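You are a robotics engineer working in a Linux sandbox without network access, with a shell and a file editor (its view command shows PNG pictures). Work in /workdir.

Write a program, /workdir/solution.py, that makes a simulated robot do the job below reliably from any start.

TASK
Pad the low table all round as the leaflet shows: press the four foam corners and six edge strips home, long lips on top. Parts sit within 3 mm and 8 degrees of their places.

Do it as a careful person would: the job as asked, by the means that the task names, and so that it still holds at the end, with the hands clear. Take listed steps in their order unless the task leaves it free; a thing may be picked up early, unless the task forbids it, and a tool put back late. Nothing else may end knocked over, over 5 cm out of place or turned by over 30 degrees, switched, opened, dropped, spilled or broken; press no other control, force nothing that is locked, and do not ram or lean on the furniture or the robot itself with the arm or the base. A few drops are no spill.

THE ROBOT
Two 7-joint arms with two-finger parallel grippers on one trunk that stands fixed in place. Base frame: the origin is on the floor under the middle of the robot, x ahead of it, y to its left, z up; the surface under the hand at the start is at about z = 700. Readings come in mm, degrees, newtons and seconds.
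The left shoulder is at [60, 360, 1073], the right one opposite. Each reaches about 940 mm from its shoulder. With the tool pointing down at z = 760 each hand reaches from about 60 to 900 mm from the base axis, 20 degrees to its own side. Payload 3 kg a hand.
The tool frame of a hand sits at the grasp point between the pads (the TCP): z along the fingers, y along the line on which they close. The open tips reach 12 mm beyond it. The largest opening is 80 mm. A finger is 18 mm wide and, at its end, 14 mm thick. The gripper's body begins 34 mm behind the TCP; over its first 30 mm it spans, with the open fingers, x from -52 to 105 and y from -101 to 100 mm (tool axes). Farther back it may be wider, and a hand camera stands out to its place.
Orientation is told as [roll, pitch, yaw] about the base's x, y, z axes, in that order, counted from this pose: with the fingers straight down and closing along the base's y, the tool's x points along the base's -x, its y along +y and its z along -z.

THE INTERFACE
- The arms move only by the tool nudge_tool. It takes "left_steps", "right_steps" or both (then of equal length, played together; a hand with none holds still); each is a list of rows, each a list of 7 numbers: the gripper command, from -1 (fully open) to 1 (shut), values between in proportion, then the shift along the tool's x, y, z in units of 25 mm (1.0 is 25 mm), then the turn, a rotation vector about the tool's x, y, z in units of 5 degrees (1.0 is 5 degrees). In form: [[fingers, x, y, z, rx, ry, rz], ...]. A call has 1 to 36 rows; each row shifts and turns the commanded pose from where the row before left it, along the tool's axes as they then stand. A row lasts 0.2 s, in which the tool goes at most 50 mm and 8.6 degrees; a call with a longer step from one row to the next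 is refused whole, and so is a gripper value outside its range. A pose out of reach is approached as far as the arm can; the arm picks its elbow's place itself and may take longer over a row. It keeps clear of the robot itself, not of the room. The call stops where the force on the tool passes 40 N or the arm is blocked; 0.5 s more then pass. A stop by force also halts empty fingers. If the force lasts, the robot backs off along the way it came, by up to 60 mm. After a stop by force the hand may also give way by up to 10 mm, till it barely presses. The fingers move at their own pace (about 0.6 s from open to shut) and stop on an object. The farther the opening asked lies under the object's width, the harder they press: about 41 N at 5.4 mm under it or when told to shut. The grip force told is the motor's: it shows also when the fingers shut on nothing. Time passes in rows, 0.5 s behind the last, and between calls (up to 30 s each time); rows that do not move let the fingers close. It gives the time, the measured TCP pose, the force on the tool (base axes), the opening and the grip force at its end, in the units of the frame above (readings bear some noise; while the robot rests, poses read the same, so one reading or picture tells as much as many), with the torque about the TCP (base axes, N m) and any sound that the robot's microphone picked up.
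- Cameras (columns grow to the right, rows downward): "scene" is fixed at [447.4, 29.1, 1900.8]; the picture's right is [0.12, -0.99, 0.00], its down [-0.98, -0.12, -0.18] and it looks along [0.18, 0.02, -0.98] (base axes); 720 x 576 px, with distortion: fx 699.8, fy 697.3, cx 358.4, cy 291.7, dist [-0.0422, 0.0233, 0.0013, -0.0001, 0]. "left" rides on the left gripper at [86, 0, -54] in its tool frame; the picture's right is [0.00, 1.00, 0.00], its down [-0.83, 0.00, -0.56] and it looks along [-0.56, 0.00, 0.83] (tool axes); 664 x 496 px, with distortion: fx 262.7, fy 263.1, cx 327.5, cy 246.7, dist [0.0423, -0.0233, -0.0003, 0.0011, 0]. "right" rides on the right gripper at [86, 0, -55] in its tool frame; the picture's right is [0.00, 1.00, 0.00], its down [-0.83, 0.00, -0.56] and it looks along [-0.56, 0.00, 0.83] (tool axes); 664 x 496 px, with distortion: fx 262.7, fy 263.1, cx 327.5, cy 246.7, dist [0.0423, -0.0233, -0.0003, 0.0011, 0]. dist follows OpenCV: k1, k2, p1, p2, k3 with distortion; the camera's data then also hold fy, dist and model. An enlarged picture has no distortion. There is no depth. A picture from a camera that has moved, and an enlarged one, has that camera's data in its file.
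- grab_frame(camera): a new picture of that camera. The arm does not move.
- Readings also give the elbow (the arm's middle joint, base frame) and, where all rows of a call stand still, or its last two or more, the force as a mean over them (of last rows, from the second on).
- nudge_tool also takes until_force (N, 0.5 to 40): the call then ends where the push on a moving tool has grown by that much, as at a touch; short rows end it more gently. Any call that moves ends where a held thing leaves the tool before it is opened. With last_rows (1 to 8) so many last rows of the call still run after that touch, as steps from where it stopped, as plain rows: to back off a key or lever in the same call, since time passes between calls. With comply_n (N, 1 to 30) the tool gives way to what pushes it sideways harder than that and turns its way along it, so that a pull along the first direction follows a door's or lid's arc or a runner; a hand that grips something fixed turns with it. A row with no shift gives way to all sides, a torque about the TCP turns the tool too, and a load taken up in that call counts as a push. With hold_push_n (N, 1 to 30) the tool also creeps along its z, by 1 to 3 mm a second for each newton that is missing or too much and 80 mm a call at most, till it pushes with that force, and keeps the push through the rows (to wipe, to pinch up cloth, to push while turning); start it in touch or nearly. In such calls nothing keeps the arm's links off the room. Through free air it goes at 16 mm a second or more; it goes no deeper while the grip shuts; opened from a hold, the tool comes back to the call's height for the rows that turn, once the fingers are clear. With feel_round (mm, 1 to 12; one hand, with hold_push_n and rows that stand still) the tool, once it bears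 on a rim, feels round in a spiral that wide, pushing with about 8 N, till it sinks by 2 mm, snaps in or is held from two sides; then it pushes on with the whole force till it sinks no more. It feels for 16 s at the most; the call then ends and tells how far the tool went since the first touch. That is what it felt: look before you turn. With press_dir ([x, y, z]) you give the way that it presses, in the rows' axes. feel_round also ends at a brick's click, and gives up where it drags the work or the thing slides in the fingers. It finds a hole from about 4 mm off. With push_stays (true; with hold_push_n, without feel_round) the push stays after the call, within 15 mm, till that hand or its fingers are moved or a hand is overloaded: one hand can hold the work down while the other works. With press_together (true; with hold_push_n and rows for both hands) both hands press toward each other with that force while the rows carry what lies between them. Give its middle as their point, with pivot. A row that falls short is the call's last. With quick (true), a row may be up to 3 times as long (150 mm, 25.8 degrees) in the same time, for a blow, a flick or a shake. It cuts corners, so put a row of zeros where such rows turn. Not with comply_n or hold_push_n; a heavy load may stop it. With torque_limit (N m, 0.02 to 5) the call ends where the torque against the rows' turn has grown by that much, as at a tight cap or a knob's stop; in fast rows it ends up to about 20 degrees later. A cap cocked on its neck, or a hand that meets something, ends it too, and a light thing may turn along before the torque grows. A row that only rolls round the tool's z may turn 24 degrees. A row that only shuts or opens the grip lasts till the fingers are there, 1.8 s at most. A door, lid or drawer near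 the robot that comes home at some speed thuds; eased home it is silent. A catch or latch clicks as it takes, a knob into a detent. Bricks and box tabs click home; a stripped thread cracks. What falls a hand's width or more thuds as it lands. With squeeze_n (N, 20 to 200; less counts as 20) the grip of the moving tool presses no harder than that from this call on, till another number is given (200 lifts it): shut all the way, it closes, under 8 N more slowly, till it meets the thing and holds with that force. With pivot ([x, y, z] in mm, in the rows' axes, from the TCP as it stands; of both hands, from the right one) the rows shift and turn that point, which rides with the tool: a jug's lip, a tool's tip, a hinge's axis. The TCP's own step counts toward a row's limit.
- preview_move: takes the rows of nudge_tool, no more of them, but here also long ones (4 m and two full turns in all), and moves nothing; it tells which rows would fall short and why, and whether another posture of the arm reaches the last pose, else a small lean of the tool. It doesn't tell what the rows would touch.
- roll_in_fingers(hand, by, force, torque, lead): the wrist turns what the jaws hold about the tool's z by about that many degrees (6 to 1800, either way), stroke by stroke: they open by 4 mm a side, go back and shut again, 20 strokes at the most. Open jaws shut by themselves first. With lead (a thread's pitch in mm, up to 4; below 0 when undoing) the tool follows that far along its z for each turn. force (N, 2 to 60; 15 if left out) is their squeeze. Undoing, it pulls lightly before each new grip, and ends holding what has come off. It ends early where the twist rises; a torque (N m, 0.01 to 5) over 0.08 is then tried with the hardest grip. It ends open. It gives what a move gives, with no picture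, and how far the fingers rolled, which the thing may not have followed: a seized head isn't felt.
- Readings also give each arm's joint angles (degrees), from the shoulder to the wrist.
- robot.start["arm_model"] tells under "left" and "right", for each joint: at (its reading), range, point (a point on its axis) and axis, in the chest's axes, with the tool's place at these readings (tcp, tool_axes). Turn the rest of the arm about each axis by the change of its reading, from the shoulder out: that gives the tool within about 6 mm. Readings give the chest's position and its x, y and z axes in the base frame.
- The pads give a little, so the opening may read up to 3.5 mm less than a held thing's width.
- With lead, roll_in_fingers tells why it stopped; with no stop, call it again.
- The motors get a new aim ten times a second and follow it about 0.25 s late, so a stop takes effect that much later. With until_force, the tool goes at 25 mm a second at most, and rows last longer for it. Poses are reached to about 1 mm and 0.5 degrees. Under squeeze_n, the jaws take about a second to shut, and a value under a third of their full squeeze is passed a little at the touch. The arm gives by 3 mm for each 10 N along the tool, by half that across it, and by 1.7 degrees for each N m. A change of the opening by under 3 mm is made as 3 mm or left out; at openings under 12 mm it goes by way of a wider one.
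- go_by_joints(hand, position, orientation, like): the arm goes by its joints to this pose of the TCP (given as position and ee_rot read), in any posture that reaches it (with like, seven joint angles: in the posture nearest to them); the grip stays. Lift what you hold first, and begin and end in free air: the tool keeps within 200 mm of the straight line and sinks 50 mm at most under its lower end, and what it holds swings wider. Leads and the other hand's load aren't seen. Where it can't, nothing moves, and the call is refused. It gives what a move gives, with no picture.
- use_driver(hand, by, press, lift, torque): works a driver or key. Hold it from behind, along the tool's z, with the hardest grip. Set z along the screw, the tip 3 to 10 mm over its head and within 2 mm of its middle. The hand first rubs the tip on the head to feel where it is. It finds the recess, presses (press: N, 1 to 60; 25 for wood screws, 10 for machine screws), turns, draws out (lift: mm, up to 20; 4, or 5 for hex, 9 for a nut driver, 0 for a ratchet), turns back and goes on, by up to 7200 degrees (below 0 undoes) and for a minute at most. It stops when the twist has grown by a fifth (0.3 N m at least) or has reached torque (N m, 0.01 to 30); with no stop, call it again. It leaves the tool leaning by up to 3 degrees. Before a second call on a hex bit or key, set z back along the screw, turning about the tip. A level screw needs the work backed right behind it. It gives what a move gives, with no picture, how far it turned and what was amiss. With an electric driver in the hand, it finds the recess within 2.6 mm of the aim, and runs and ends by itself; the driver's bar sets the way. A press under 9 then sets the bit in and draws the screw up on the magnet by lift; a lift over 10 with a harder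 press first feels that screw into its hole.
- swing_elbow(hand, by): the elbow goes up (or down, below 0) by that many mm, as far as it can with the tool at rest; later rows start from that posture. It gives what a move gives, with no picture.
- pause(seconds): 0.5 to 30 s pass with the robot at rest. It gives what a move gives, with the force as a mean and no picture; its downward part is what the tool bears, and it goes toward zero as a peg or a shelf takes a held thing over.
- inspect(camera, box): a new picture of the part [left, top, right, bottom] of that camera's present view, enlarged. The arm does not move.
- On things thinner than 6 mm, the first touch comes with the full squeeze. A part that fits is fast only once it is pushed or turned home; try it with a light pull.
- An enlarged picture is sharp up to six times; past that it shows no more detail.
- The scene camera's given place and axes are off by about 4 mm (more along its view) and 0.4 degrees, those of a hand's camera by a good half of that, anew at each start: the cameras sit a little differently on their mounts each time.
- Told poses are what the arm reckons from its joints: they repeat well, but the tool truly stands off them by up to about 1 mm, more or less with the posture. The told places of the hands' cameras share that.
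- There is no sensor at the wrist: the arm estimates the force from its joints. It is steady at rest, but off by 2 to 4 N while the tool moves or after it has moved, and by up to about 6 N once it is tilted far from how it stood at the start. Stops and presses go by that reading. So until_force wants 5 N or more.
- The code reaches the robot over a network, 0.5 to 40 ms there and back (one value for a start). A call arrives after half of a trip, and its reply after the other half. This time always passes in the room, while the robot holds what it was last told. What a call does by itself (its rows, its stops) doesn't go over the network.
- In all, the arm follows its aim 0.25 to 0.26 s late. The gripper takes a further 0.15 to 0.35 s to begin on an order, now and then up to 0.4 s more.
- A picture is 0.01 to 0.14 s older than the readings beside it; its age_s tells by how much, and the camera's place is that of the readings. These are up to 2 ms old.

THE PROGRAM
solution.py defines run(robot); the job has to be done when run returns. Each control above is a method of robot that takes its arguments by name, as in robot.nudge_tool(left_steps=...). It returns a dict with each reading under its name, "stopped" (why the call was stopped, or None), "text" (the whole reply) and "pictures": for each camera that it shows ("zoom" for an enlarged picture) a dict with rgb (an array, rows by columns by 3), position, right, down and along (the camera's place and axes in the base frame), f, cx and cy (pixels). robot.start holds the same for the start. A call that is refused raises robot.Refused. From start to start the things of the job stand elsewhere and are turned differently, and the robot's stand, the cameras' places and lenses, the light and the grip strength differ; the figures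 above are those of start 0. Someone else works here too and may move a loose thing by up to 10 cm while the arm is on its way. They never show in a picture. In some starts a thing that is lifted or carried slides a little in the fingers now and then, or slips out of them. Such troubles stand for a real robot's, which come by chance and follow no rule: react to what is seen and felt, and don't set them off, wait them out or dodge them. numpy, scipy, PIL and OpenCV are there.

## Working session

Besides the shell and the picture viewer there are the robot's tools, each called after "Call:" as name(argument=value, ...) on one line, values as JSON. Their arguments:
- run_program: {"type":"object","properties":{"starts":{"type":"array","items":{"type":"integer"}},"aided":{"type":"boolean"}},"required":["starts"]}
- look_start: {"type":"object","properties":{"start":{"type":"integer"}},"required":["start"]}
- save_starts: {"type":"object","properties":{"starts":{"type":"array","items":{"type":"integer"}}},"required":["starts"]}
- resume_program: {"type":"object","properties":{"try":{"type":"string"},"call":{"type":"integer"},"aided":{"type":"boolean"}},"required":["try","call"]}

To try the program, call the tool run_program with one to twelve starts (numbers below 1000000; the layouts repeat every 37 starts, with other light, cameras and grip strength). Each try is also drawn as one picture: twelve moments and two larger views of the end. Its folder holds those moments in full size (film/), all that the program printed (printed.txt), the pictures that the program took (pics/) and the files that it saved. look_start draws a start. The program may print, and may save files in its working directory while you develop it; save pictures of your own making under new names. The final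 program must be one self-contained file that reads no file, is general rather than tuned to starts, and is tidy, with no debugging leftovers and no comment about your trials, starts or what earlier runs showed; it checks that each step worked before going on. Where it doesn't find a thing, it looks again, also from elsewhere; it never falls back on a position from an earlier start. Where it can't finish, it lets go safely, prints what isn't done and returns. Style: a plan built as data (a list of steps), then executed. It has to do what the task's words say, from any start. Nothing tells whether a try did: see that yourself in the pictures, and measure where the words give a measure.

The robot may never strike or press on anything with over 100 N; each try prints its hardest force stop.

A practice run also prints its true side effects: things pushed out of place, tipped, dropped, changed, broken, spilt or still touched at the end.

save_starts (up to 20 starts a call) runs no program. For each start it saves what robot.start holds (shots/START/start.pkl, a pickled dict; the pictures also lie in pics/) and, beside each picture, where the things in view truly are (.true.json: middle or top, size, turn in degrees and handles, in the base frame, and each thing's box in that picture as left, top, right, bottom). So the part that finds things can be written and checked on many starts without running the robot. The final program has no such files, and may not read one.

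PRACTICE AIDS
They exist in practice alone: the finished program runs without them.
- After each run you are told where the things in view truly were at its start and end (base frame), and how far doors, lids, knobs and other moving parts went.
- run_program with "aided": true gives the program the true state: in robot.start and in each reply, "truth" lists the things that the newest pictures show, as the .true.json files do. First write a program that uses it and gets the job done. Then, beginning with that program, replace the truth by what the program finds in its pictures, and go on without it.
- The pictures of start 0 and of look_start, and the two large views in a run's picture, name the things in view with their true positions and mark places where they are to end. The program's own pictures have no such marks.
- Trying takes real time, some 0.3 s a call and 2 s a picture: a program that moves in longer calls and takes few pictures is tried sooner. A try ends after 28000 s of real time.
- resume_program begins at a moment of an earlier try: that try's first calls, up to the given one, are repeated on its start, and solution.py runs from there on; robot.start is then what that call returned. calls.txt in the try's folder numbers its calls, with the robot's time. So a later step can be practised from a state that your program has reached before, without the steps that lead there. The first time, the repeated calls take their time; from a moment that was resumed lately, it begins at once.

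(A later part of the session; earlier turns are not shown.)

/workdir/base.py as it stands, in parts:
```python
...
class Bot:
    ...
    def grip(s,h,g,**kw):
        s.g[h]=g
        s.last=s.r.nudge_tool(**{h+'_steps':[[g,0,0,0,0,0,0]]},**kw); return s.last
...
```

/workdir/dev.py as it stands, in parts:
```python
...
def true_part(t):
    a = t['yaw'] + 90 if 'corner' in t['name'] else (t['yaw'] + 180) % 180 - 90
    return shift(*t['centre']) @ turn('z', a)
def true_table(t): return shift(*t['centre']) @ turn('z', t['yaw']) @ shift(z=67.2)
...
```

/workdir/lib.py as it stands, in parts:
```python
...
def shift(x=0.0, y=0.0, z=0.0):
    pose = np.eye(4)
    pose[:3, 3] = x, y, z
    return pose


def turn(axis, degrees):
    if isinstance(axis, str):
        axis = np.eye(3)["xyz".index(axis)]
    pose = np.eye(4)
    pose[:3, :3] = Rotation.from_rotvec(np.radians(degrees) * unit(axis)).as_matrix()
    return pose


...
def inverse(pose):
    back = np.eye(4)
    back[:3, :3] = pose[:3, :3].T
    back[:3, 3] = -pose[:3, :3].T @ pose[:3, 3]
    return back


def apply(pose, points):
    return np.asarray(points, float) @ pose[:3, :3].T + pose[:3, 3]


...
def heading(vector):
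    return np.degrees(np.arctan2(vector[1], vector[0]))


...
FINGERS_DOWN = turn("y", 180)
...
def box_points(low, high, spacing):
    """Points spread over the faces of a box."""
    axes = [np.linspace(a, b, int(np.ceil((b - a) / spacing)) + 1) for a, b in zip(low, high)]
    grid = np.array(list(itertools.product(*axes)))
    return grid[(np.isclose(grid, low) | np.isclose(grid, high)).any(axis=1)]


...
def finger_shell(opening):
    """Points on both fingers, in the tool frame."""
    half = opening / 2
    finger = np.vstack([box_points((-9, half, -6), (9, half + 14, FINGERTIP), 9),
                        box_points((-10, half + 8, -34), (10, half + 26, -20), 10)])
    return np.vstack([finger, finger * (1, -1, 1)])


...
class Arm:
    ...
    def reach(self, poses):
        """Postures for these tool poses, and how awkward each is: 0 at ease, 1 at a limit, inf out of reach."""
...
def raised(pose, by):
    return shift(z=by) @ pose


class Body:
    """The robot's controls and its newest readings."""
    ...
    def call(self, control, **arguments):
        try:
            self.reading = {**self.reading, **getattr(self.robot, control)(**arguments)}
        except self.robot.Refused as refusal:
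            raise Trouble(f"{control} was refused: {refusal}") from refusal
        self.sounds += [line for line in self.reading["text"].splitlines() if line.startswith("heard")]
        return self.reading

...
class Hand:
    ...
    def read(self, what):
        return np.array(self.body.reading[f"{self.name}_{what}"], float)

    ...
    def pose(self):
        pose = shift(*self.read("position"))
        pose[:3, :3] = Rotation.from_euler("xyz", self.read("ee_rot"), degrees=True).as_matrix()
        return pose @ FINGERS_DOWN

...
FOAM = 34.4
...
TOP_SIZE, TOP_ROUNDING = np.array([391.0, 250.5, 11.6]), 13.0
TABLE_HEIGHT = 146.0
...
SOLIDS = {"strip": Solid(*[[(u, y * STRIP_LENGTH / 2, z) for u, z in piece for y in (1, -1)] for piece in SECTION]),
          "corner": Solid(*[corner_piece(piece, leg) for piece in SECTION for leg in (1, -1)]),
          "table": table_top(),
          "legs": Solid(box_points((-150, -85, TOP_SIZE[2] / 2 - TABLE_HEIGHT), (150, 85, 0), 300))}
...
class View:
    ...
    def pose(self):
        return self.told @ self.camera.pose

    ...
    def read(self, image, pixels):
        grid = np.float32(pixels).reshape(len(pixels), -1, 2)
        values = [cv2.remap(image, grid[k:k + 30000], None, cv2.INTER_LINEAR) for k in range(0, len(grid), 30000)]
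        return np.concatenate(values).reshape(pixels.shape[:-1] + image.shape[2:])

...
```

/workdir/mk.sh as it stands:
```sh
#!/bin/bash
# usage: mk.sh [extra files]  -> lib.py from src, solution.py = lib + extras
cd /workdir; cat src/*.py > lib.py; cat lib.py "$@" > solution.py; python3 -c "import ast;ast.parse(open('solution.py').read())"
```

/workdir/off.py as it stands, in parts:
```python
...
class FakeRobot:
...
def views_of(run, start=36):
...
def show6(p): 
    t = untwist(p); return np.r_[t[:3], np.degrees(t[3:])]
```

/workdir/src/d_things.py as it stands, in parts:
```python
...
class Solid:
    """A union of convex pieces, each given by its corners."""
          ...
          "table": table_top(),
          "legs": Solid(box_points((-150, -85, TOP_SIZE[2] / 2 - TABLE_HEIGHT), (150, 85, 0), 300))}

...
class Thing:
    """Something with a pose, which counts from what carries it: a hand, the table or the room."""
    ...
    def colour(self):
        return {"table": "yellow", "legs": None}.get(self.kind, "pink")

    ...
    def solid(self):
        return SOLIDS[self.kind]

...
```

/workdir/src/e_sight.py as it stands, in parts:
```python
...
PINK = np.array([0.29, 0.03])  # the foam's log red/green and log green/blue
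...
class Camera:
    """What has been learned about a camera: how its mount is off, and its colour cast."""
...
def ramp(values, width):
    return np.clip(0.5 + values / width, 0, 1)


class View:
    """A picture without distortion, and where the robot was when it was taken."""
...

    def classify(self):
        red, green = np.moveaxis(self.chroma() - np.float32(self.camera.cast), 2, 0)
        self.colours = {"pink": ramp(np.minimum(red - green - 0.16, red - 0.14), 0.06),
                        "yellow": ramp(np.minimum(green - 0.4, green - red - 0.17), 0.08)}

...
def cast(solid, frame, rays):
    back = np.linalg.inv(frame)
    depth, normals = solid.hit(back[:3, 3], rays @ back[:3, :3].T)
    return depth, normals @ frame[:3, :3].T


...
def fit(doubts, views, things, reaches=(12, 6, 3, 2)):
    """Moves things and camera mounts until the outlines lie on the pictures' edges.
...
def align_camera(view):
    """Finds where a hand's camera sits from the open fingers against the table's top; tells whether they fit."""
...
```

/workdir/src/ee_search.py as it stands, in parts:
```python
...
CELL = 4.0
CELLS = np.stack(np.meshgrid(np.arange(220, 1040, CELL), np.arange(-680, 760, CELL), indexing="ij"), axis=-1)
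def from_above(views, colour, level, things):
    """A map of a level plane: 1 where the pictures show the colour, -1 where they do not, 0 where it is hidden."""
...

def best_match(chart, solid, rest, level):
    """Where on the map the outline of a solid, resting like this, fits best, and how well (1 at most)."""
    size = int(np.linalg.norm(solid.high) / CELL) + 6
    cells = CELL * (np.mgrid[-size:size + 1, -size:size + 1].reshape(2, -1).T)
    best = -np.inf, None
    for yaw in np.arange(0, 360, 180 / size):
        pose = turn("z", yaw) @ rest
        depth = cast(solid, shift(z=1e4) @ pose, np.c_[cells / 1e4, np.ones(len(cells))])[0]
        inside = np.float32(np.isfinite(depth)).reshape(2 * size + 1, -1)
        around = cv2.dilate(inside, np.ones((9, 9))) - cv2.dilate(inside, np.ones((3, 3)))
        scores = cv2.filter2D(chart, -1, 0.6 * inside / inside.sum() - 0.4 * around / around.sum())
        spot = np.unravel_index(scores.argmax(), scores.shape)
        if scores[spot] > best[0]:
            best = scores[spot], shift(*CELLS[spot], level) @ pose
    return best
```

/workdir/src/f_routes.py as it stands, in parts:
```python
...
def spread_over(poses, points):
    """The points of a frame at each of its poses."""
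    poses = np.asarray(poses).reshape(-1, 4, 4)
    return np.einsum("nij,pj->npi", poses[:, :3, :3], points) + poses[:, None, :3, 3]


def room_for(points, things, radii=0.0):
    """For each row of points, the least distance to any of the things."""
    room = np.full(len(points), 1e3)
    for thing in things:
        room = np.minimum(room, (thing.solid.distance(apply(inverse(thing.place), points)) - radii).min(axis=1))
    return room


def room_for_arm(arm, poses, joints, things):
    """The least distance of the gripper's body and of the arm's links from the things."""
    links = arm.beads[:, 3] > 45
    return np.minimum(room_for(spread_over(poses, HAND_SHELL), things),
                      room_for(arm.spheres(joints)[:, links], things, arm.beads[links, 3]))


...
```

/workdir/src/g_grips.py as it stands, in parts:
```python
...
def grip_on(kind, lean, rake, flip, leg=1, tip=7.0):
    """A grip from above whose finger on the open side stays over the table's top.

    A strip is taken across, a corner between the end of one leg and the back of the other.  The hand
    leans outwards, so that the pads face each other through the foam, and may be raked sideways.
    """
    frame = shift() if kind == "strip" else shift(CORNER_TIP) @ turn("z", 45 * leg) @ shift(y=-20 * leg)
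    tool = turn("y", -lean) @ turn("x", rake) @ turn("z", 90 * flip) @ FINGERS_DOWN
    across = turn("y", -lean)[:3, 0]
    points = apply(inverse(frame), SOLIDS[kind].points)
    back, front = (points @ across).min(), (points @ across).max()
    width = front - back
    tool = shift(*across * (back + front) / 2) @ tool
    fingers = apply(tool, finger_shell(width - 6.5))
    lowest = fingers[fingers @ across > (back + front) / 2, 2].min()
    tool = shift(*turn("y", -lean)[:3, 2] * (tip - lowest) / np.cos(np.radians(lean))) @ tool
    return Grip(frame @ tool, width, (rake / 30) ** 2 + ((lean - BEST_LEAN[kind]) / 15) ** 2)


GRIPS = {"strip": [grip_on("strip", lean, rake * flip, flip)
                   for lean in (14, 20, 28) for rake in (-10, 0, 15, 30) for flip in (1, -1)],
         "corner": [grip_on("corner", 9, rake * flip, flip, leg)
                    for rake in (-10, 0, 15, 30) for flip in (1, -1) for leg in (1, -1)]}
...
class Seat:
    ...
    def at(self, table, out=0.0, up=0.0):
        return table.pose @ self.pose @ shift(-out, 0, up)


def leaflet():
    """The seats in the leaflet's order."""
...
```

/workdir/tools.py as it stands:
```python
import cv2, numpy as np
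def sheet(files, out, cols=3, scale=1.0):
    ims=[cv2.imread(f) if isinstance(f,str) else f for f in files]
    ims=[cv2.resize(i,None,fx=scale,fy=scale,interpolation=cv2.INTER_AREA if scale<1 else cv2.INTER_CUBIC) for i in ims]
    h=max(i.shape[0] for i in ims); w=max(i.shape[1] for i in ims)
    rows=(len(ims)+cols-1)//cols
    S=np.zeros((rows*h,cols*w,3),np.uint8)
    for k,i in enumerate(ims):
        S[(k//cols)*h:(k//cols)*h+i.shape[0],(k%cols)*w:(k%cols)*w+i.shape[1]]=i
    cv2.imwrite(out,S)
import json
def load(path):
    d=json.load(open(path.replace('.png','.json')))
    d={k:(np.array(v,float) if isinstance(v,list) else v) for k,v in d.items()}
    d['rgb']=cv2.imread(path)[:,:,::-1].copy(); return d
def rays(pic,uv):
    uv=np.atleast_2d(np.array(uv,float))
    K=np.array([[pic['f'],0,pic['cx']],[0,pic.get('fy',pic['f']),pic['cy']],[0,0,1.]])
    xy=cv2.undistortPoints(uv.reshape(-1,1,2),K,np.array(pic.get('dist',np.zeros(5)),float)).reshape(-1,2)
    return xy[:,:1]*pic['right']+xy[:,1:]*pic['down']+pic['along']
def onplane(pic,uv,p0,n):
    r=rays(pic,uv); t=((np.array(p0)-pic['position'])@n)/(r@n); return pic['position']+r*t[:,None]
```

```bash
cd /workdir && sed -i 's/turn("x", rake) @/turn("x", -rake * flip) @/; s/lean, rake \* flip, flip)/lean, rake, flip)/; s/9, rake \* flip, flip, leg/9, rake, flip, leg/' src/g_grips.py && cat > src/h_choices.py <<'E'


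# ---------------------------------------------------------------- choosing

OUTSIDE = {"strip": 40.0, "corner": 34.0}  # how far from its seat a guard comes down to the table's height
OUT_OF_QUESTION = 1e3


def ease(hand, poses, things, opening=None):
    """Postures for these tool poses, and how awkward or tight each is."""
    poses = np.asarray(poses).reshape(-1, 4, 4)
    joints, cost = np.zeros((len(poses), 7)), np.full(len(poses), np.inf)
    near = np.linalg.norm(apply_each(poses, (0, 0, -207)) - hand.arm.points[0], axis=1) < 830
    if near.any():
        joints[near], cost[near] = hand.arm.reach(poses[near])
    near = np.isfinite(cost)
    if near.any():
        room = room_for_arm(hand.arm, poses[near], joints[near], things)
        if opening is not None:
            room = np.minimum(room, 10 + room_for(spread_over(poses[near], finger_shell(opening)), things))
        cost[near] += np.where(room < 5, np.inf, (np.maximum(16 - room, 0) / 10) ** 2)
    return joints, cost


def rate_seat(hand, seat, table):
    """For each grip, how hard it is to bring a guard to this seat."""
    stops = [seat.at(table), seat.at(table, OUTSIDE[seat.kind]), seat.at(table, OUTSIDE[seat.kind], 80)]
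    poses = [stop @ grip.pose for grip in GRIPS[seat.kind] for stop in stops]
    return ease(hand, poses, [table])[1].reshape(-1, len(stops)).max(axis=1)


def rate_pick(hand, guard, things):
    """For each grip, how hard it is to take this guard from where it lies."""
    grips = GRIPS[guard.kind]
    things = [thing for thing in things if thing is not guard] + [floor_under(guard)]
    poses = [raised(guard.pose @ grip.pose, height) for grip in grips for height in (0, 45, 90, 135)]
    cost = ease(hand, poses, things, min(80, grips[0].width + 14))[1].reshape(len(grips), -1).max(axis=1)
    return cost + [grip.cost for grip in grips]


def floor_under(guard):
    return Thing("floor", shift(z=apply(guard.pose, guard.solid.points)[:, 2].min()))


def share_out(hands, seats, guards, table, picks):
    """Gives each seat a guard, a hand and a grip so that all of them go as easily as may be.

    picks(seat, hand, guard) rates the grips on a guard.  Returns (cost, hand, guard, grip) for each seat.
    """
    options = {}
    for seat, hand in itertools.product(seats, hands):
        at_seat = rate_seat(hand, seat, table)
        for guard in guards:
            if guard.kind == seat.kind:
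                cost = np.minimum(at_seat + picks(seat, hand, guard), OUT_OF_QUESTION)
                option = cost.min(), hand, guard, GRIPS[guard.kind][cost.argmin()]
                options[seat, guard] = min(option, options.get((seat, guard), option), key=lambda each: each[0])
    nothing = (OUT_OF_QUESTION, None, None, None)
    costs = [[options.get((seat, guard), nothing)[0] for guard in guards] for seat in seats]
    given = dict(zip(*linear_sum_assignment(np.reshape(costs, (len(seats), len(guards))))))
    return [options.get((seat, guards[given[k]]), nothing) if k in given else nothing for k, seat in enumerate(seats)]
E
python3 - <<'E'
s=open('/workdir/src/f_routes.py').read()
s=s.replace('''def room_for(points''','''def apply_each(poses, point):
    return spread_over(poses, [point])[:, 0]


def room_for(points''',1)
open('/workdir/src/f_routes.py','w').write(s)
s=open('/workdir/src/d_things.py').read()
s=s.replace('''(150, 85, 0), 300))}''','''(150, 85, 0), 300)),
          "floor": Solid(box_points((300, -2000, -100), (2000, 2000, 0), 4000))}''')
s=s.replace('''{"table": "yellow", "legs": None}.get(self.kind, "pink")''','''{"table": "yellow", "strip": "pink", "corner": "pink"}.get(self.kind)''')
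open('/workdir/src/d_things.py','w').write(s)
E
./mk.sh; cat >> off.py <<'E'
def layout(s):
    T={}
    for f in glob.glob(f'shots/{s}/pics/*.true.json'):
        for t in json.load(open(f))['things']: T[(t['name'],tuple(t['centre']))]=t
    T=list(T.values()); tt=near(T,'table',[600,0])
    st=np.array([t['centre'] for t in T if 'strip' in t['name']]); x0=st[:,0].min(); yl=st[:,1].max()
    G=[Thing('strip',shift(x0+72*k,y,732)) for k in range(3) for y in (yl,yl-670)]
    G+=[Thing('corner',shift(x0-94,yl+dy,732)@turn('z',135)) for dy in (-60,34,-621,-719)]
    return Thing('table',true_table(tt)),G,Body(FakeRobot(pickle.load(open(f'shots/{s}/start.pkl','rb'))))
E
cat > t12.py <<'E'
from off import *
import time,sys
for s in (0,3,10,20,32,34,14):
    tb,G,b=layout(s); t0=time.time()
    P={(h,g):rate_pick(h,g,[tb]) for h in b.hands for g in G}; t1=time.time()
    Pn={(h,g):rate_pick(h,g,[tb]+G) for h in b.hands for g in G}
    print(s,tb.pose[:3,3],round(heading(tb.pose[:3,0])),'picks',[(round(min(P[h,g].min() for h in b.hands),1),round(min(Pn[h,g].min() for h in b.hands),1)) for g in G].__repr__().replace('np.float64',''),round(t1-t0,1))
    for dx in (0,-40,-80,-120):
        t=Thing('table',shift(dx)@tb.pose); t0=time.time()
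        r=share_out(b.hands,leaflet(),G,t,lambda s,h,g:P[h,g])
        print('   ',dx,' '.join(f'{x[1].name[0] if x[1] else "-"}{x[0]:.1f}' for x in r),round(time.time()-t0,1))
E
python3 t12.py
```

```text
0 [609.   77.  847.2] -1 picks [((0.0), (0.8)), ((0.0), (0.4)), ((0.0), (0.2)), ((0.0), (0.2)), ((0.0), (0.3)), ((0.0), (0.3)), ((0.0), (0.0)), ((0.0), (0.0)), ((0.0), (0.0)), ((0.0), (0.0))] 0.4
    0 r0.3 l0.0 r0.1 l0.0 l0.1 r0.0 r1000.0 r0.0 l0.0 l0.0 0.3
    -40 r0.1 l0.0 r0.1 l0.0 l0.0 r0.0 r1000.0 r0.0 l0.0 l0.1 0.3
    -80 r0.0 l0.0 r0.2 l0.0 l0.0 r0.0 l1.0 r0.0 l0.0 r0.3 0.3
    -120 r0.0 l0.0 r0.2 l0.0 l0.0 r0.0 l0.4 r0.0 l0.0 r0.2 0.4
3 [652.   85.  847.2] -175 picks [((0.0), (0.8)), ((0.0), (0.4)), ((0.0), (0.2)), ((0.0), (0.2)), ((0.6), (1.6)), ((0.6), (1.7)), ((0.0), (0.0)), ((0.0), (0.0)), ((0.0), (0.0)), ((0.0), (0.0))] 0.3
    0 r0.0 l0.2 l0.0 l0.6 l0.0 r2.0 r0.0 r1000.0 l0.1 r0.1 0.3
    -40 r0.0 l0.1 l0.0 l0.6 l0.0 r0.9 r0.0 r1000.0 l0.0 r0.1 0.3
    -80 r0.0 l0.0 r0.3 l0.6 l0.0 r0.2 r0.0 l1.8 l0.0 r0.6 0.3
    -120 r0.0 l0.0 r0.2 l0.6 l0.0 r0.1 r0.0 l1.1 l0.0 r0.6 0.4
10 [650.  153.  847.2] -8 picks [((0.0), (0.8)), ((0.0), (0.4)), ((0.0), (0.2)), ((0.0), (0.3)), ((1.5), (inf)), ((1.9), (inf)), ((0.0), (0.0)), ((0.0), (0.0)), ((0.0), (0.0)), ((0.0), (0.0))] 0.3
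    0 r1.1 r0.0 r0.0 l1.5 l0.5 l0.3 r1000.0 r0.0 l0.0 l0.0 0.3
    -40 r0.4 l0.0 r0.0 l1.5 l0.1 r0.4 r1000.0 r0.0 l0.0 l0.0 0.3
    -80 r0.1 l0.1 r0.0 l0.0 l0.0 r0.2 r1000.0 r0.0 l0.0 l1.5 0.3
    -120 l0.1 r0.0 r0.0 r0.0 l0.0 r0.1 l0.8 r1.9 l0.0 l1.6 0.3
20 [688.   24.  855.2] 98 picks [((0.0), (0.8)), ((0.0), (0.4)), ((0.0), (0.2)), ((0.0), (0.2)), ((0.6), (1.6)), ((0.6), (1.7)), ((0.0), (0.0)), ((0.0), (0.0)), ((0.0), (0.0)), ((0.0), (0.0))] 0.3
    0 l0.0 r0.5 r1000.0 r1000.0 l0.0 r0.0 l0.0 r0.2 r0.0 l0.0 0.2
    -40 l0.0 r0.1 l1.9 r1000.0 l0.1 r0.0 l0.0 r0.6 r0.0 r0.0 0.2
    -80 l0.0 r0.1 l0.7 r1000.0 r0.0 l0.0 l0.0 r0.6 r0.0 r0.1 0.3
    -120 l0.0 r0.0 l0.3 r1.0 r0.0 l0.0 l0.6 r0.6 r0.0 l0.0 0.3
32 [692.  174.  855.2] -11 picks [((0.0), (0.8)), ((0.0), (0.4)), ((0.0), (0.2)), ((0.0), (0.2)), ((0.1), (0.4)), ((0.2), (0.6)), ((0.0), (0.0)), ((0.0), (0.0)), ((0.0), (0.0)), ((0.0), (0.0))] 0.4
    0 -1000.0 r0.0 r0.0 l0.1 l1.7 l0.1 -1000.0 r0.0 l0.0 l0.0 0.3
    -40 r1.1 r0.0 r0.0 l0.1 l0.7 l0.3 r1000.0 r0.0 l0.0 l0.0 0.3
    -80 r0.3 r0.0 l0.1 r0.0 l0.2 l0.4 r1000.0 r0.0 l0.0 l0.0 0.3
    -120 l0.2 r0.0 l0.1 r0.0 l0.1 r0.3 r1000.0 r0.0 l0.0 l0.0 0.3
34 [668.   37.  855.2] -3 picks [((0.1), (0.8)), ((0.0), (0.4)), ((0.0), (0.2)), ((0.0), (0.2)), ((0.0), (0.2)), ((0.0), (0.2)), ((0.0), (0.0)), ((0.0), (0.0)), ((0.0), (0.0)), ((0.0), (0.0))] 0.4
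    0 r1.0 l0.0 r0.1 l0.1 l0.9 r0.0 r1000.0 r0.0 l0.0 l0.0 0.3
    -40 r0.3 l0.0 r0.1 l0.1 l0.3 r0.0 r1000.0 r0.0 l0.0 l0.0 0.3
    -80 r0.1 l0.0 r0.2 l0.1 l0.1 r0.0 r1000.0 r0.0 l0.0 l0.0 0.3
    -120 r0.0 l0.0 r0.2 l0.1 l0.0 r0.0 r1000.0 r0.0 l0.0 l0.1 0.4
14 [710.  -20.  855.2] -90 picks [((0.0), (0.8)), ((0.0), (0.4)), ((0.0), (0.2)), ((0.0), (0.2)), ((0.0), (0.3)), ((0.0), (0.3)), ((0.0), (0.0)), ((0.0), (0.0)), ((0.0), (0.0)), ((0.0), (0.0))] 0.4
    0 r0.0 l0.0 l0.0 r0.0 r0.2 l0.3 r0.1 l0.2 r1000.0 r1000.0 0.2
    -40 r0.0 l0.0 l0.0 r0.0 r0.1 l0.1 r0.1 l0.2 r1000.0 r1000.0 0.2
    -80 l0.0 r0.0 l0.0 r0.0 r0.0 l0.0 r0.1 l0.2 r2.0 r1000.0 0.3
    -120 l0.0 r0.0 l0.0 r0.0 r0.0 l0.0 r0.1 l0.2 r0.9 l1.1 0.3
```

```bash
cd /workdir && sed -i 's/for lean in (14, 20, 28) for rake in (-10, 0, 15, 30)/for lean in (13, 20, 28) for rake in (-15, 0, 15, 30)/' src/g_grips.py && ./mk.sh && cat > t13.py <<'E'
from off import *
import time,sys
seats=[s for s in leaflet() if s.kind=='strip']
GC=np.array([g.cost for g in GRIPS['strip']]); GP=np.array([g.pose for g in GRIPS['strip']])
def far(b,T):
    t=Thing('table',T); out=[]
    for s in sorted(seats,key=lambda s:-s.at(t)[0,3])[:3]:
        best=9
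        for h in b.hands:
            W=apply_each(s.at(t,40)@GP,(0,0,-207)); d=np.linalg.norm(W-h.arm.points[0],axis=1)
            q=np.interp(d,DD,QQ); c=np.where(q<38,9,(np.maximum(80-q,0)/42)**2)+GC
            best=min(best,c.min())
        out.append(best)
    return max(out)
tb,G,b=layout(0); h=b.hands[0]
P=[shift(x,360,860)@turn('y',20)@FINGERS_DOWN for x in np.arange(500,900,5.)]; J,c=h.arm.reach(P); ok=np.isfinite(c)
DD=np.linalg.norm(apply_each(P,(0,0,-207))-h.arm.points[0],axis=1)[ok]; QQ=np.degrees(J[ok,3]); print(np.c_[DD,QQ][-14::2].T)
DD=np.r_[DD,DD[-1]+3];QQ=np.r_[QQ,20]
for s in range(37):
    tb,G,b=layout(s); C=tb.pose[:3,3]; res=[]
    for dx in range(0,-181,-15):
        for dy in (-30,0,30):
            for da in (-25,-12,0,12,25):
                T=shift(*(C+(dx,dy,0)))@turn('z',da)@shift(*-C)@tb.pose
                res.append((far(b,T),dx,dy,da))
    f=lambda r:f'{r[0]:.1f}({r[1]},{r[2]},{r[3]})'
    print(s,C[:2],round(heading(tb.pose[:3,0])),'stay',f([r for r in res if r[1:]==(0,0,0)][0]),'small',f(min(r for r in res if np.hypot(r[1],r[2])<=45)),
      'straight',f(max([r for r in res if r[2:]==(0,0) and r[0]<0.85] or [(9,0,0,0)],key=lambda r:r[1])),'any',f(min([r for r in res if r[0]<0.85] or [(9,0,0,0)],key=lambda r:np.hypot(r[1],r[2])+abs(r[3]))))
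E
python3 t13.py
```

```text
[[731.  741.  751.  760.9 770.9 780.9 790.9]
 [ 78.4  74.6  70.4  65.9  60.8  54.7  47.1]]
0 [609.  77.] -1 stay 9.0(0,0,0) small 0.4(-45,0,25) straight 0.7(-90,0,0) any 0.7(-15,0,25)
1 [583.  67.] 8 stay 2.0(0,0,0) small 0.0(-45,0,25) straight 0.7(-45,0,0) any 0.8(0,0,12)
2 [678.  41.] 91 stay 9.0(0,0,0) small 1.4(-45,0,25) straight 0.7(-105,0,0) any 0.8(-60,30,25)
3 [652.  85.] -175 stay 9.0(0,0,0) small 0.6(-45,0,25) straight 0.7(-120,0,0) any 0.8(-30,0,25)
4 [546.  28.] 170 stay 1.5(0,0,0) small 0.0(-45,0,-25) straight 0.7(-30,0,0) any 0.6(0,0,-12)
5 [660.  80.] -90 stay 9.0(0,0,0) small 0.8(-45,0,25) straight 0.8(-90,0,0) any 0.8(-45,0,25)
6 [560. -14.] 4 stay 9.0(0,0,0) small 0.1(-45,0,25) straight 0.7(-60,0,0) any 0.6(0,0,-25)
7 [609. -53.] -18 stay 1.7(0,0,0) small 0.2(-45,0,-25) straight 0.7(-45,0,0) any 0.7(0,0,-12)
8 [607. -32.] 94 stay 1.2(0,0,0) small 0.4(-45,0,0) straight 0.8(-15,0,0) any 0.8(-15,0,0)
9 [617.  47.] -173 stay 9.0(0,0,0) small 0.3(-45,0,25) straight 0.7(-90,0,0) any 0.7(0,0,25)
10 [650. 153.] -8 stay 9.0(0,0,0) small 1.4(-45,0,-25) straight 0.7(-120,0,0) any 0.8(-60,30,25)
11 [557.  68.] -173 stay 1.2(0,0,0) small 0.0(-45,0,25) straight 0.8(-15,0,0) any 0.6(0,0,12)
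12 [605. 126.] -9 stay 9.0(0,0,0) small 0.5(-45,0,-25) straight 0.6(-90,0,0) any 0.7(-30,0,-25)
13 [577.  43.] 171 stay 9.0(0,0,0) small 0.1(-45,0,-25) straight 0.7(-75,0,0) any 0.4(0,0,-25)
14 [710. -20.] -90 stay 9.0(0,0,0) small 9.0(-45,0,-25) straight 0.8(-120,0,0) any 0.8(-120,0,0)
15 [637. -66.] -180 stay 9.0(0,0,0) small 0.7(-45,0,-25) straight 0.7(-120,0,0) any 0.7(-45,0,-25)
16 [560.  87.] -16 stay 1.6(0,0,0) small 0.0(-45,0,-25) straight 0.7(-45,0,0) any 0.7(0,0,-12)
17 [637.  66.] -171 stay 9.0(0,0,0) small 0.3(-45,0,25) straight 0.8(-90,0,0) any 0.6(-15,0,25)
18 [594.  46.] 14 stay 1.8(0,0,0) small 0.0(-45,0,25) straight 0.7(-45,0,0) any 0.7(0,0,12)
19 [556.  26.] 160 stay 0.8(0,0,0) small 0.0(-45,0,-25) straight 0.8(0,0,0) any 0.8(0,0,0)
20 [688.  24.] 98 stay 9.0(0,0,0) small 1.3(-45,0,25) straight 0.7(-135,0,0) any 0.8(-60,30,25)
21 [606.   1.] 179 stay 9.0(0,0,0) small 0.5(-45,0,-25) straight 0.8(-105,0,0) any 0.8(-15,0,-25)
22 [547.  56.] 18 stay 0.5(0,0,0) small 0.0(-45,0,12) straight 0.5(0,0,0) any 0.5(0,0,0)
23 [660.  30.] -90 stay 9.0(0,0,0) small 1.2(-45,0,25) straight 0.8(-75,0,0) any 0.8(-75,0,0)
24 [652.  20.] -168 stay 9.0(0,0,0) small 0.4(-45,0,25) straight 0.6(-120,0,0) any 0.8(-15,0,25)
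25 [661.  76.] 150 stay 9.0(0,0,0) small 0.4(-45,0,-12) straight 0.8(-75,0,0) any 0.7(-30,0,-12)
26 [532. 159.] -179 stay 0.5(0,0,0) small 0.0(-45,0,25) straight 0.5(0,0,0) any 0.5(0,0,0)
27 [626. 193.] -5 stay 9.0(0,0,0) small 0.6(-45,0,25) straight 0.5(-90,0,0) any 0.8(-30,0,25)
28 [570.  72.] 85 stay 0.6(0,0,0) small 0.1(-45,0,25) straight 0.6(0,0,0) any 0.6(0,0,0)
29 [608. 128.] -92 stay 1.6(0,0,0) small 0.2(-45,0,25) straight 0.7(-30,0,0) any 0.6(0,0,25)
30 [669. 262.] -179 stay 9.0(0,0,0) small 1.2(-45,0,25) straight 0.8(-105,0,0) any 0.8(-60,0,25)
31 [655. 149.] -168 stay 9.0(0,0,0) small 0.6(-45,0,25) straight 0.7(-90,0,0) any 0.6(-30,-30,25)
32 [692. 174.] -11 stay 9.0(0,0,0) small 9.0(-45,0,-25) straight 0.5(-165,0,0) any 0.8(-105,-30,-25)
33 [629. -70.] 174 stay 9.0(0,0,0) small 0.4(-45,0,-25) straight 0.8(-90,0,0) any 0.7(-15,0,-25)
34 [668.  37.] -3 stay 9.0(0,0,0) small 1.5(-45,0,-25) straight 0.8(-165,0,0) any 0.8(-75,-30,-25)
35 [710.  80.] -90 stay 9.0(0,0,0) small 1.9(-45,0,25) straight 0.8(-135,0,0) any 0.7(-90,30,25)
36 [710.  80.] -90 stay 9.0(0,0,0) small 1.9(-45,0,25) straight 0.8(-135,0,0) any 0.7(-90,30,25)
```

```bash
cd /workdir && sed -n '/^def run/,$p' runs/013_start34/solution.py; cat runs/013_start34/log.txt | cut -c1-220; cat runs/017_start110/log.txt runs/017_start35/log.txt | cut -c1-220; python3 - <<'E'
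import pickle
S=pickle.load(open('/workdir/runs/017_start110/shots.pkl','rb'))
print(S[3]['reading'].keys()); print(S[3]['reading']['text'][:1500])
E
```

```text
def run(robot):
    b = Body(robot); L, Rt = b.hands
    tb = near(robot.start['truth'], 'table', [600, 0]); T = true_table(tb); log(brief(tb))
    def state(tag):
        log(tag, stop(b), brief(near(b.reading['truth'], 'table', [600, 0])), 'F', L.force, Rt.force, 'z', L.pose[2, 3], Rt.pose[2, 3], 'd', np.linalg.norm(L.pose[:3, 3] - Rt.pose[:3, 3]))
    # carry test
    alongy = abs(T[1, 0]) > 0.7
    C = shift(*T[:3, 3]) @ turn('z', (tb['yaw'] + 45) % 90 - 45); half = 192 if alongy else 121.5
    lean = 25
    def hold(side, out, up=0):
        # tool x (camera) points outward; the fingers' inner faces touch the lower edge
        return C @ turn('z', 90 * side) @ shift(half + out, 0, -5.8 + up) @ turn('y', lean) @ turn('z', 180) @ FINGERS_DOWN @ shift(9, 0, 2)
    for h in b.hands:
        s = h.arm.side
        h.go(shift(h.pose[0, 3], s * 380, 1150) @ h.pose @ shift() @ inverse(shift(*h.pose[:3, 3]) @ np.eye(4)) if False else shift(0, s * 380 - h.pose[1, 3], 0) @ h.pose)
    for h in b.hands:
        s = h.arm.side
        h.asked = 70
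        h.go(hold(s, 20, 150), hold(s, 20, 40)); h.go(hold(s, 20), step=8, until_force=10); h.settle(hold(s, 20)); state('at')
        log(np.degrees(h.joints), np.degrees(h.arm.solve(h.pose, np.radians(robot.start[h.name + '_joint angles']), 60)[0][0]))
    shot(b, 'scene', 'carry'); shot(b, L, 'carry')
    def both(f, n, **kw):
        return b.play({h: [between(h.pose, f(h), (k + 1) / n) for k in range(n)] for h in b.hands}, **kw)
    both(lambda h: hold(h.arm.side, 0), 6); state('touch')
    both(lambda h: shift(*(-2.5 * h.arm.side * C[:3, 1])) @ h.pose, 2); state('press')
    both(lambda h: raised(h.pose, 28), 6); state('lift')
    shot(b, 'scene', 'carry')
    both(lambda h: shift(-120) @ h.pose, 12); state('moved')
    both(lambda h: raised(h.pose, -28), 8); state('down')
    both(lambda h: raised(h.pose, -8), 4); state('down2')
    both(lambda h: shift(*(20 * h.arm.side * C[:3, 1])) @ h.pose, 12); state('free')
    shot(b, 'scene', 'carry')
    both(lambda h: raised(h.pose, 150), 6); state('up')
([668.0, 37.0, 788.0], -3.0, 0)
at ('', []) ([668.0, 37.0, 788.0], -3.0, 0) F [-0.3  1.9  0. ] [ 0.9  0.3 -2.9] z 844.5 1166.2 d 682.66
[   4.8   33.5    7.5  108.1   33.1   39.9 -108. ] [  11.7   33.3    0.   107.7   38.6   41.9 -111.1]
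at ('', []) ([668.0, 37.0, 788.0], -3.0, 0) F [ 0.1  2.2 -1.9] [ 0.8 -1.3 -1.9] z 844.2 843.9 d 297.91
[ 14.2  33.3   5.8 109.5  38.   33.8 -99.3] [  19.6   33.2    0.   108.9   42.5   35.6 -101.8]
touch ('', []) ([668.0, 37.0, 788.0], -3.0, 0) F [-0.5  8.8 -2. ] [ -0.4 -12.4  -4.2] z 843.4 842.6 d 265.36
press ('', []) ([668.0, 37.0, 788.0], -3.0, 0) F [-0.7 13.7 -3.4] [ -0.8 -14.5  -4.7] z 843.1 842.5 d 265.06
lift ('', []) ([668.0, 38.0, 813.0], -3.0, 0) F [-0.5 12.8 -7.8] [  1.2 -12.9  -9.5] z 868.3 868.1 d 264.85
moved ('', []) ([548.0, 38.0, 813.0], -3.0, 0) F [ 1.  16.3 -7. ] [  0.9 -16.3  -8.5] z 869.7 867.6 d 264.98
down ('', []) ([548.0, 38.0, 787.0], -3.0, 1) F [-0.1 15.4 -5.9] [  0.4 -15.3  -4. ] z 842.3 840.6 d 264.89
down2 ('', []) ([551.0, 37.0, 781.0], -3.0, 3) F [ 1.  16.1 -4.4] [  1.9 -17.7  -5. ] z 834.6 833.5 d 263.49
free ('', []) ([550.0, 37.0, 780.0], -3.0, 3) F [-0.4 -0.5  0.7] [ 1.9 -1.  -3. ] z 835.7 834.9 d 292.57
up ('', []) ([550.0, 37.0, 780.0], -3.0, 3) F [0.2 1.4 1.3] [ 0.7 -1.5 -2.8] z 985.5 984.7 d 293.56
hold [-35.1   0.   16.8] off 22.06 lean 24 room 33.73
held [-7.4 -4.6 24.8] [711.  115.5 875.8] [710.  115.1 872. ]
left corner in ('', []) (array([-15.7,   2. ,   1.8]), -135.0, 99) 65.3 16.2
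released (array([-16.6,  -1.9,  -0.2]), -135.0, 96)
-3.4:1N(-17) -2.6:0N(-15) -1.1:0N(-14) -1.1:0N(-14) -0.1:-0N(-13) 0.7:0N(-12) 2.2:-0N(-11) 3.0:-1N(-10) 2.9:-1N(-10) 4.0:-0N(-9) 4.9:1N(-7) 5.6:0N(-7) 6.8:0N(-6) 7.5:-0N(-5) 7.6:-0N(-5) 8.7:1N(-4) 9.8:1N(-2) 10.6:1N(-2) 
end (array([-0.3, -2.3, -0.2]), -136.0, 90, 'T', ([717.0, 71.0, 788.0], -91.0, 0))
hold [35.7  2.4 16.8] off 22.06 lean 24 room 27.8
held [-10.5   6.7  27.3] [719.3  35.8 875.5] [718.7  35.2 872. ]
right corner in ('stopped in row 4 (right hand): the force on the tool changed', []) (array([-14.3,   5.1,  -0.2]), -47.0, 94) 66.5 17.7
released (array([-15. ,   4.4,  -0.2]), -47.0, 90)
-3.1:-1N(-6) -3.0:-1N(-6) -2.0:-1N(-4) -1.1:-1N(-4) 0.0:-3N(-2) 0.5:-1N(-2) 0.8:1N(-2) 1.3:4N(-2) 1.5:5N(-2) 2.2:5N(-2) ['heard: snap']
end (array([ 0.7, -1.3, -0.2]), -46.0, 90, 'T', ([718.0, 72.0, 788.0], -91.0, 0))
hold [ 4.9  0.1 16.8] off 69.9 lean 24 room 8.86
held [-12.   -6.7  25.6] [718.3  67.1 875.8] [718.   67.1 872. ]
left strip in ('', []) (array([-4.1, -0. , -0.2]), -91.0, 90) 35.9 17.9
released (array([-4.1, -0. , -0.2]), -91.0, 92)
-3.2:1N(-3) -3.3:1N(-3) -1.8:2N(-2) -1.2:3N(-2) -1.3:3N(-2) -0.1:3N(-1) ['heard: snap']
hold [-35.1   0.   16.8] off 22.06 lean 24 room 33.73
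dict_keys(['stopped', 'text', 'time', 'left_position', 'left_ee_rot', 'left_ft_force', 'left_ft_torque', 'left_opening', 'left_gripper_force', 'left_joint angles', 'left_elbow', 'right_position', 'right_ee_rot', 'right_ft_force', 'right_ft_torque', 'right_opening', 'right_gripper_force', 'right_joint angles', 'right_elbow', 'chest position', 'chest axes', 'truth', 'arm_model', "left joints allow a turn about the tool's z of", "right joints allow a turn about the tool's z of", 'taken', 'left_mean force', 'right_mean force', 'stopped in row 1 (left hand)', 'stopped in row 4 (right hand)'])
taken
```

```bash
cd /workdir && python3 - <<'E'
s=open('src/ee_search.py').read()
s=s[:s.index('def best_match')]+'''def matches(chart, solid, level):
    """The places on the map where the solid's outline from above fits, the best first."""
    size = int(np.linalg.norm(solid.high) / CELL) + 7
    cells = CELL * np.mgrid[-size:size + 1, -size:size + 1].reshape(2, -1).T
    yaws = np.arange(0, 360, 240 / size)
    scores = []
    for yaw in yaws:
        depth = cast(solid, shift(z=1e4) @ turn("z", yaw), np.c_[cells / 1e4, np.ones(len(cells))])[0]
        inside = np.float32(np.isfinite(depth)).reshape(2 * size + 1, -1)
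        around = cv2.dilate(inside, np.ones((11, 11))) - cv2.dilate(inside, np.ones((5, 5)))
        scores.append(cv2.filter2D(chart, -1, 0.6 * inside / inside.sum() - 0.4 * around / around.sum()))
    yaws, scores = yaws[np.argmax(scores, axis=0)], np.max(scores, axis=0)
    while scores.max() > 0.4:
        spot = np.unravel_index(scores.argmax(), scores.shape)
        yield shift(*CELLS[spot], level) @ turn("z", yaws[spot])
        scores[np.linalg.norm(CELLS - CELLS[spot], axis=2) < 32] = 0
'''
open('src/ee_search.py','w').write(s)
s=open('src/e_sight.py').read()
s=s.replace('''    def classify(self):
        red, green = np.moveaxis(self.chroma() - np.float32(self.camera.cast), 2, 0)
        self.colours = {"pink": ramp(np.minimum(red - green - 0.16, red - 0.14), 0.06),''','''    def learn_cast(self):
        """Takes the camera's colour cast from the bright foam in this picture."""
        chroma, bright = self.chroma(), self.rgb[..., 0]
        foam = (chroma[..., 0] - chroma[..., 1] > 0.13) & (chroma[..., 0] > 0.16) & (bright > 70)
        foam = cv2.erode(np.uint8(foam), np.ones((5, 5))) > 0
        if foam.sum() > 400:
            self.camera.cast = np.median(chroma[foam & (bright > np.median(bright[foam]))], axis=0) - PINK
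            self.classify()

    def classify(self):
        red, green = np.moveaxis(self.chroma() - np.float32(self.camera.cast), 2, 0)
        self.colours = {"pink": ramp(np.minimum(red - green - 0.17, red - 0.14), 0.06),''')
open('src/e_sight.py','w').write(s)
E
cat > src/i_room.py <<'E'


# ---------------------------------------------------------------- what the robot knows of the room

BENCH = 700.0
WANTED = {"strip": 6, "corner": 4}
# The ways in which a guard can lie, the upright one first.
RESTS = {"strip": [turn("z", yaw) @ turn("y", roll) for roll in (0, 62, -90) for yaw in (0, 180)],
         "corner": [shift(), turn("x", 180)]}


class Room:
    def __init__(self, body):
        self.body = body
        self.cameras = {hand: Camera() for hand in body.hands}
        self.table = None
        self.guards = []

    @property
    def things(self):
        return [self.table, Thing("legs", shift(), self.table), *self.guards] if self.table else []

    def carried_by(self, carrier):
        return [guard for guard in self.guards if guard.carrier is carrier]

    def missing(self, kind):
        return WANTED[kind] - sum(guard.kind == kind for guard in self.guards)

    def look(self, hand):
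        picture = self.body.call("grab_frame", camera=hand.name)["pictures"][hand.name]
        return View(picture, self.cameras[hand], self.body.hands, hand)

    def refit(self, thing, views, doubt, reaches=(12, 6, 3, 2)):
        """Corrects the thing's pose by the pictures; leaves it and tells so if they do not show it there."""
        before = thing.pose
        share, count = fit({thing: doubt}, views, self.things, reaches)
        if share < 0.55 or count < 20:
            thing.pose = before
            return False
        return True

    def find_table(self, views):
        known = self.table is not None
        self.table = self.table or Thing("table", shift(z=BENCH + TABLE_HEIGHT))
        if known and self.refit(self.table, views, (10, 10, 5, 3, 3, 5), (20, 10, 5, 3, 2)):
            return True
        before = self.table.pose
        chart = from_above(views, "yellow", before[2, 3], [])
        for pose in itertools.islice(matches(chart, self.table.solid, before[2, 3]), 3):
            self.table.pose = pose @ turn("z", 180 * (pose[:3, 0] @ before[:3, 0] < 0))
            if self.refit(self.table, views, (30, 30, 20, 8, 8, 8), (25, 12, 6, 3, 2)):
                return True
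        self.table.pose = before
        self.table = self.table if known else None
        return False

    def find_guards(self, views):
        """Looks for the missing guards round the table's feet and on its top."""
        top = self.table.pose[2, 3] + TOP_SIZE[2] / 2
        for ground, kind in itertools.product((top - TABLE_HEIGHT + 4, top), WANTED):
            if self.missing(kind):
                chart = from_above(views, "pink", ground + FOAM / 2, self.things)
                for pose in matches(chart, SOLIDS[kind], ground + FOAM / 2):
                    if self.missing(kind):
                        self.identify(kind, pose, views)

    def identify(self, kind, pose, views):
        """Tries each way of lying at this place, and takes the guard on if one of them fits."""
        best, found = 0.62, None
        for rest in RESTS[kind]:
            guard = Thing(kind, pose @ rest)
            share, count = fit({guard: (12, 12, 12, 4, 4, 12)}, views, self.things + [guard], (8, 4, 2))
            share -= 0.12 * (rest[2, 2] < 1)
            alone = room_for(spread_over(guard.pose, 0.7 * guard.solid.points), self.guards)[0] > 0
            if share > best and count >= 25 and alone:
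                best, found = share, guard
        if found:
            self.guards.append(found)
        return found
E
./mk.sh && cat > t10.py <<'E'
from off import *
import time,lib
np.set_printoptions(precision=1)
_fit=lib.fit; SH=[]
def f2(*a,**k):
    r=_fit(*a,**k); SH.append(round(r[0],2)); return r
lib.fit=f2
for s in (0,2,12,28,30,33):
    S,b,cams=views_of(f'runs/018_start{s}',s)
    T=[t for sh in S for t in sh['reading']['truth']]; T=list({(t['name'],tuple(t['centre'])):t for t in T}.values())
    A=[sh['view'] for sh in S if sh['tag']=='A']
    for v in A: v.learn_cast()
    for sh in S: sh['view'].classify()
    t0=time.time(); room=Room(b); print(s,room.find_table(A),[(c.cast*100).round() for c in cams.values()][:2])
    for sh in S:
        if sh['tag']=='F0': align_camera(sh['view'])
    V=[sh['view'] for sh in S if sh['tag'] in('A','F0')]
    fit({room.table:[30,30,30,8,8,8],cams['left']:[.3]*6,cams['right']:[.3]*6},V,room.things)
    _id=room.identify
    def id2(kind,pose,views):
        SH.clear(); g=_id(kind,pose,views); t=g and near(T,kind,g.pose[:3,3])
        print('   ',kind,pose[:3,3],SH,g and show6(inverse(true_part(t))@g.pose)); return g
    room.identify=id2
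    room.find_guards(V); print(round(time.time()-t0,1),'s')
E
python3 t10.py
```

```text
0 True [array([-3., -8.]), array([-0., -4.])]
    strip [716.  416.  730.1] [0.97, 0.51, 0.42, 0.79, 0.41, 0.9] [-0.2 -1.8  2.8 -0.4 -0.4 -0.5]
    strip [ 712.  -256.   730.1] [0.99, 0.4, 0.61, 0.82, 0.54, 0.91] [-0.9 -0.1  2.6 -0.7 -0.1 -0.6]
    strip [ 784.  -256.   730.1] [0.99, 0.58, 0.52, 0.79, 0.52, 0.89] [-1.1  0.5  2.3 -0.5 -0.5 -0.8]
    strip [856.  416.  730.1] [0.99, 0.46, 0.63, 0.81, 0.57, 0.82] [-2.  -3.1  4.1  0.4 -0.5  0.8]
    strip [788.  420.  730.1] [0.93, 0.32, 0.56, 0.72, 0.59, 0.88] [-0.9 -2.3  3.4  0.1 -1.6  0.1]
    strip [ 856.  -256.   730.1] [0.99, 0.41, 0.55, 0.87, 0.52, 0.9] [-1.1 -0.3  1.2  0.6 -1.1 -0.4]
    corner [ 616.  -208.   730.1] [0.82, 0.68] [-0.2  0.1  2.1 -0.4  0.3  0. ]
    corner [ 616.  -304.   730.1] [0.88, 0.71] [ 0.6  0.4  1.9 -0.6 -0.2  0.2]
    corner [620.  356.  730.1] [0.92, 0.65] [-1.7  0.8  2.6  1.  -0.2 -0.1]
    corner [620.  456.  730.1] [0.79, 0.54] [-1.4 -0.2  1.4  1.6 -0.9  0.3]
2.7 s
2 True [array([-2., -6.]), array([2., 0.])]
    strip [804.  364.  737.2] [0.99, 0.51, 0.66, 1.0, 0.49, 0.98] [-0.7 -0.   3.1 -0.9 -0.7 -0.6]
    strip [660.  368.  737.2] [0.86, 0.98, 0.7, 0.95, 0.85, 0.83] [ 0.2  0.   1.4 -0.8 -1.3 -0. ]
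    strip [ 808.  -308.   737.2] [0.99, 0.48, 0.46, 0.83, 0.42, 0.94] [ 2.1 -3.2  3.3 -0.5  0.3 -0.1]
    strip [736.  368.  737.2] [0.97, 0.56, 0.95, 0.87, 0.71, 0.85] [-0.3 -0.   2.3 -1.1 -0.1 -0.3]
    strip [ 664.  -308.   737.2] [0.97, 0.85, 0.95, 0.88, 0.87, 0.84] [ 2.9 -2.9  0.8  1.9  1.5  0.6]
    strip [ 736.  -308.   737.2] [0.63, 0.98, 0.96, 0.9, 0.9, 0.79] [ 2.  -2.5  2.9  2.6  1.3  1.2]
    corner [ 568.  -352.   737.2] [0.82, 0.65] [-4.   0.2  0.3  1.2  0.7 -0.2]
    corner [ 572.  -256.   737.2] [0.83, 0.74] [-4.5 -0.8 -2.3 -0.4  0.1  0. ]
    corner [564.  396.  737.2] [0.89, 0.69] [-1.1  0.7  3.  -0.5  0.4 -0. ]
    corner [568.  308.  737.2] [0.9, 0.59] [-1.4 -0.2  0.3  0.9  0.8  0.1]
2.8 s
12 True [array([-5., -3.]), array([-1.,  5.])]
    strip [732. 464. 736.] [0.99, 0.43, 0.5, 0.84, 0.53, 0.9] [ 0.9 -1.3  0.5 -0.4  0.3 -0.4]
    strip [660. 468. 736.] [0.97, 0.56, 0.77, 0.59, 0.56, 0.78] [ 0.3 -0.9  0.9  0.1 -0.  -0.2]
    strip [804. 464. 736.] [0.99, 0.22, 0.55, 0.78, 0.57, 0.89] [ 0.1 -1.8  2.   0.3 -0.3 -0.1]
    strip [ 732. -204.  736.] [1.0, 0.44, 0.57, 0.87, 0.42, 0.89] [-0.5 -0.5  3.7 -1.6 -0.1 -1. ]
    strip [ 660. -208.  736.] [0.98, 0.52, 0.59, 0.69, 0.5, 0.85] [-0.1 -0.3  3.  -0.1  0.6  0. ]
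    strip [ 804. -208.  736.] [0.95, 0.32, 0.54, 0.79, 0.52, 0.79] [ 0.1 -1.   1.8  0.1 -1.2 -0.5]
    corner [ 568. -156.  736.] [0.9, 0.71] [-2.1  0.5  1.3  0.2  0.6 -0.3]
    corner [ 568. -252.  736.] [0.86, 0.6] [-1.3  0.9  2.   0.1 -1.  -0.2]
    corner [568. 404. 736.] [0.87, 0.66] [-2.3  1.6  2.8  1.4 -0.5  0.1]
    corner [568. 496. 736.] [0.8, 0.57] [-1.4  1.   1.3  1.9 -1.1 -0.2]
2.7 s
28 True [array([-4., -4.]), array([-7., -6.])]
    strip [784.  420.  729.2] [0.97, 0.57, 0.66, 0.88, 0.56, 0.96] [-1.3 -1.6  2.6  0.9 -0.8  0.6]
    strip [ 712.  -256.   729.2] [1.0, 0.61, 0.75, 0.89, 0.5, 0.92] [ 0.1 -1.7 -0.7  1.4  0.9  0.6]
    strip [716.  420.  729.2] [0.97, 0.64, 0.63, 0.88, 0.58, 0.97] [-0.6 -1.1  1.7  0.9 -1.1  0.4]
    strip [856.  420.  729.2] [0.96, 0.43, 0.54, 0.81, 0.56, 0.83] [-1.1 -1.2  1.3 -0.9 -0.6 -0.1]
    strip [ 784.  -252.   729.2] [0.38, 0.94, 0.83, 0.84, 0.89, 0.58] [-0.2 -1.6  0.8  0.3  0.1 -0.4]
    strip [ 856.  -256.   729.2] [0.91, 0.82, 0.52, 0.91, 0.43, 0.84] [ 0.9 -1.4 -1.   0.1 -1.   0.4]
    corner [ 616.  -304.   729.2] [0.85, 0.69] [-0.7  1.4 -0.2 -1.   0.8  0.3]
    corner [ 620.  -204.   729.2] [0.92, 0.71] [-1.1  0.5 -0.1  0.5  0.7 -0.2]
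    corner [620.  360.  729.2] [0.8, 0.46] [-1.7  1.4  1.3  1.  -0.2 -0.1]
    corner [620.  452.  729.2] [0.82, 0.36] [-0.7  0.3  0.2  1.3 -0.4  0.2]
2.7 s
30 True [array([-1., -2.]), array([-8., -4.])]
    strip [708.  516.  736.1] [0.96, 0.53, 0.88, 0.82, 0.64, 0.83] [-2.3 -0.8  1.4 -2.7  0.3 -1.2]
    strip [780.  516.  736.1] [0.95, 0.53, 0.6, 0.84, 0.48, 0.81] [-1.2  0.8 -1.2 -2.7 -0.3 -1.6]
    strip [852.  516.  736.1] [0.92, 0.53, 0.57, 0.87, 0.48, 0.87] [-0.8  0.5 -2.1 -2.4 -1.3 -1.8]
    strip [ 708.  -152.   736.1] [0.92, 0.45, 0.86, 0.75, 0.7, 0.8] [-3.6  0.8  3.4 -0.2 -0.1 -0.3]
    strip [ 780.  -152.   736.1] [0.94, 0.32, 0.74, 0.86, 0.44, 0.81] [-4.2  1.2  2.9 -0.3  0.1  0. ]
    strip [ 848.  -152.   736.1] [0.9, 0.29, 0.54, 0.92, 0.51, 0.7] [-5.9  2.3  4.1 -0.  -0.3  0.2]
    corner [ 612.  -196.   736.1] [0.84, 0.69] [ 3.4  0.6  4.7  0.3  0.1 -0.5]
    corner [ 616.  -104.   736.1] [0.9, 0.72] [ 2.   0.7  3.5  0.5 -0.6 -0.4]
    corner [616.  548.  736.1] [0.96, 0.44] [ 0.4  1.2 -1.1  1.3 -0.3 -0.4]
    corner [616.  456.  736.1] [0.81, 0.59] [-0.3  1.4 -0.7  1.1  0.6 -0.3]
2.3 s
33 True [array([-2., -5.]), array([-1., -4.])]
    strip [ 732. -356.  737.] [0.57, 0.98, 0.88, 0.65, 0.84, 0.42] [-0.4 -0.3  2.3  0.1  0.3  0.1]
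    strip [ 804. -356.  737.] [0.98, 0.49, 0.38, 0.79, 0.35, 0.91] [-0.2 -1.   2.  -0.4 -0.5 -0.2]
    strip [ 660. -356.  737.] [0.99, 0.58, 0.85, 0.79, 0.55, 0.83] [-0.1 -0.9  2.2 -0.   0.5  0. ]
    strip [660. 316. 737.] [0.94, 0.56, 0.78, 0.48, 0.51, 0.79] [-0.1 -2.   1.1 -0.  -0.5 -0.2]
    strip [732. 312. 737.] [0.96, 0.44, 0.51, 0.76, 0.54, 0.87] [-0.1 -2.4  1.  -0.3  0.8 -0.4]
    strip [804. 312. 737.] [1.0, 0.44, 0.49, 0.73, 0.51, 0.86] [-0.8 -2.8  2.3  0.9  0.  -0.1]
    corner [ 564. -404.  737.] [0.89, 0.68] [-1.2  1.2  1.1  0.   0.  -0.3]
    corner [ 568. -304.  737.] [0.93, 0.68] [-1.7  0.6  1.2 -0.1  0.2 -0.2]
    corner [564. 344. 737.] [0.75, 0.62] [-1.2  1.1  2.   0.5 -0.1 -1. ]
    corner [568. 252. 737.] [0.88, 0.65] [-1.8  0.8  1.4  1.2  1.6 -0.1]
2.7 s
```

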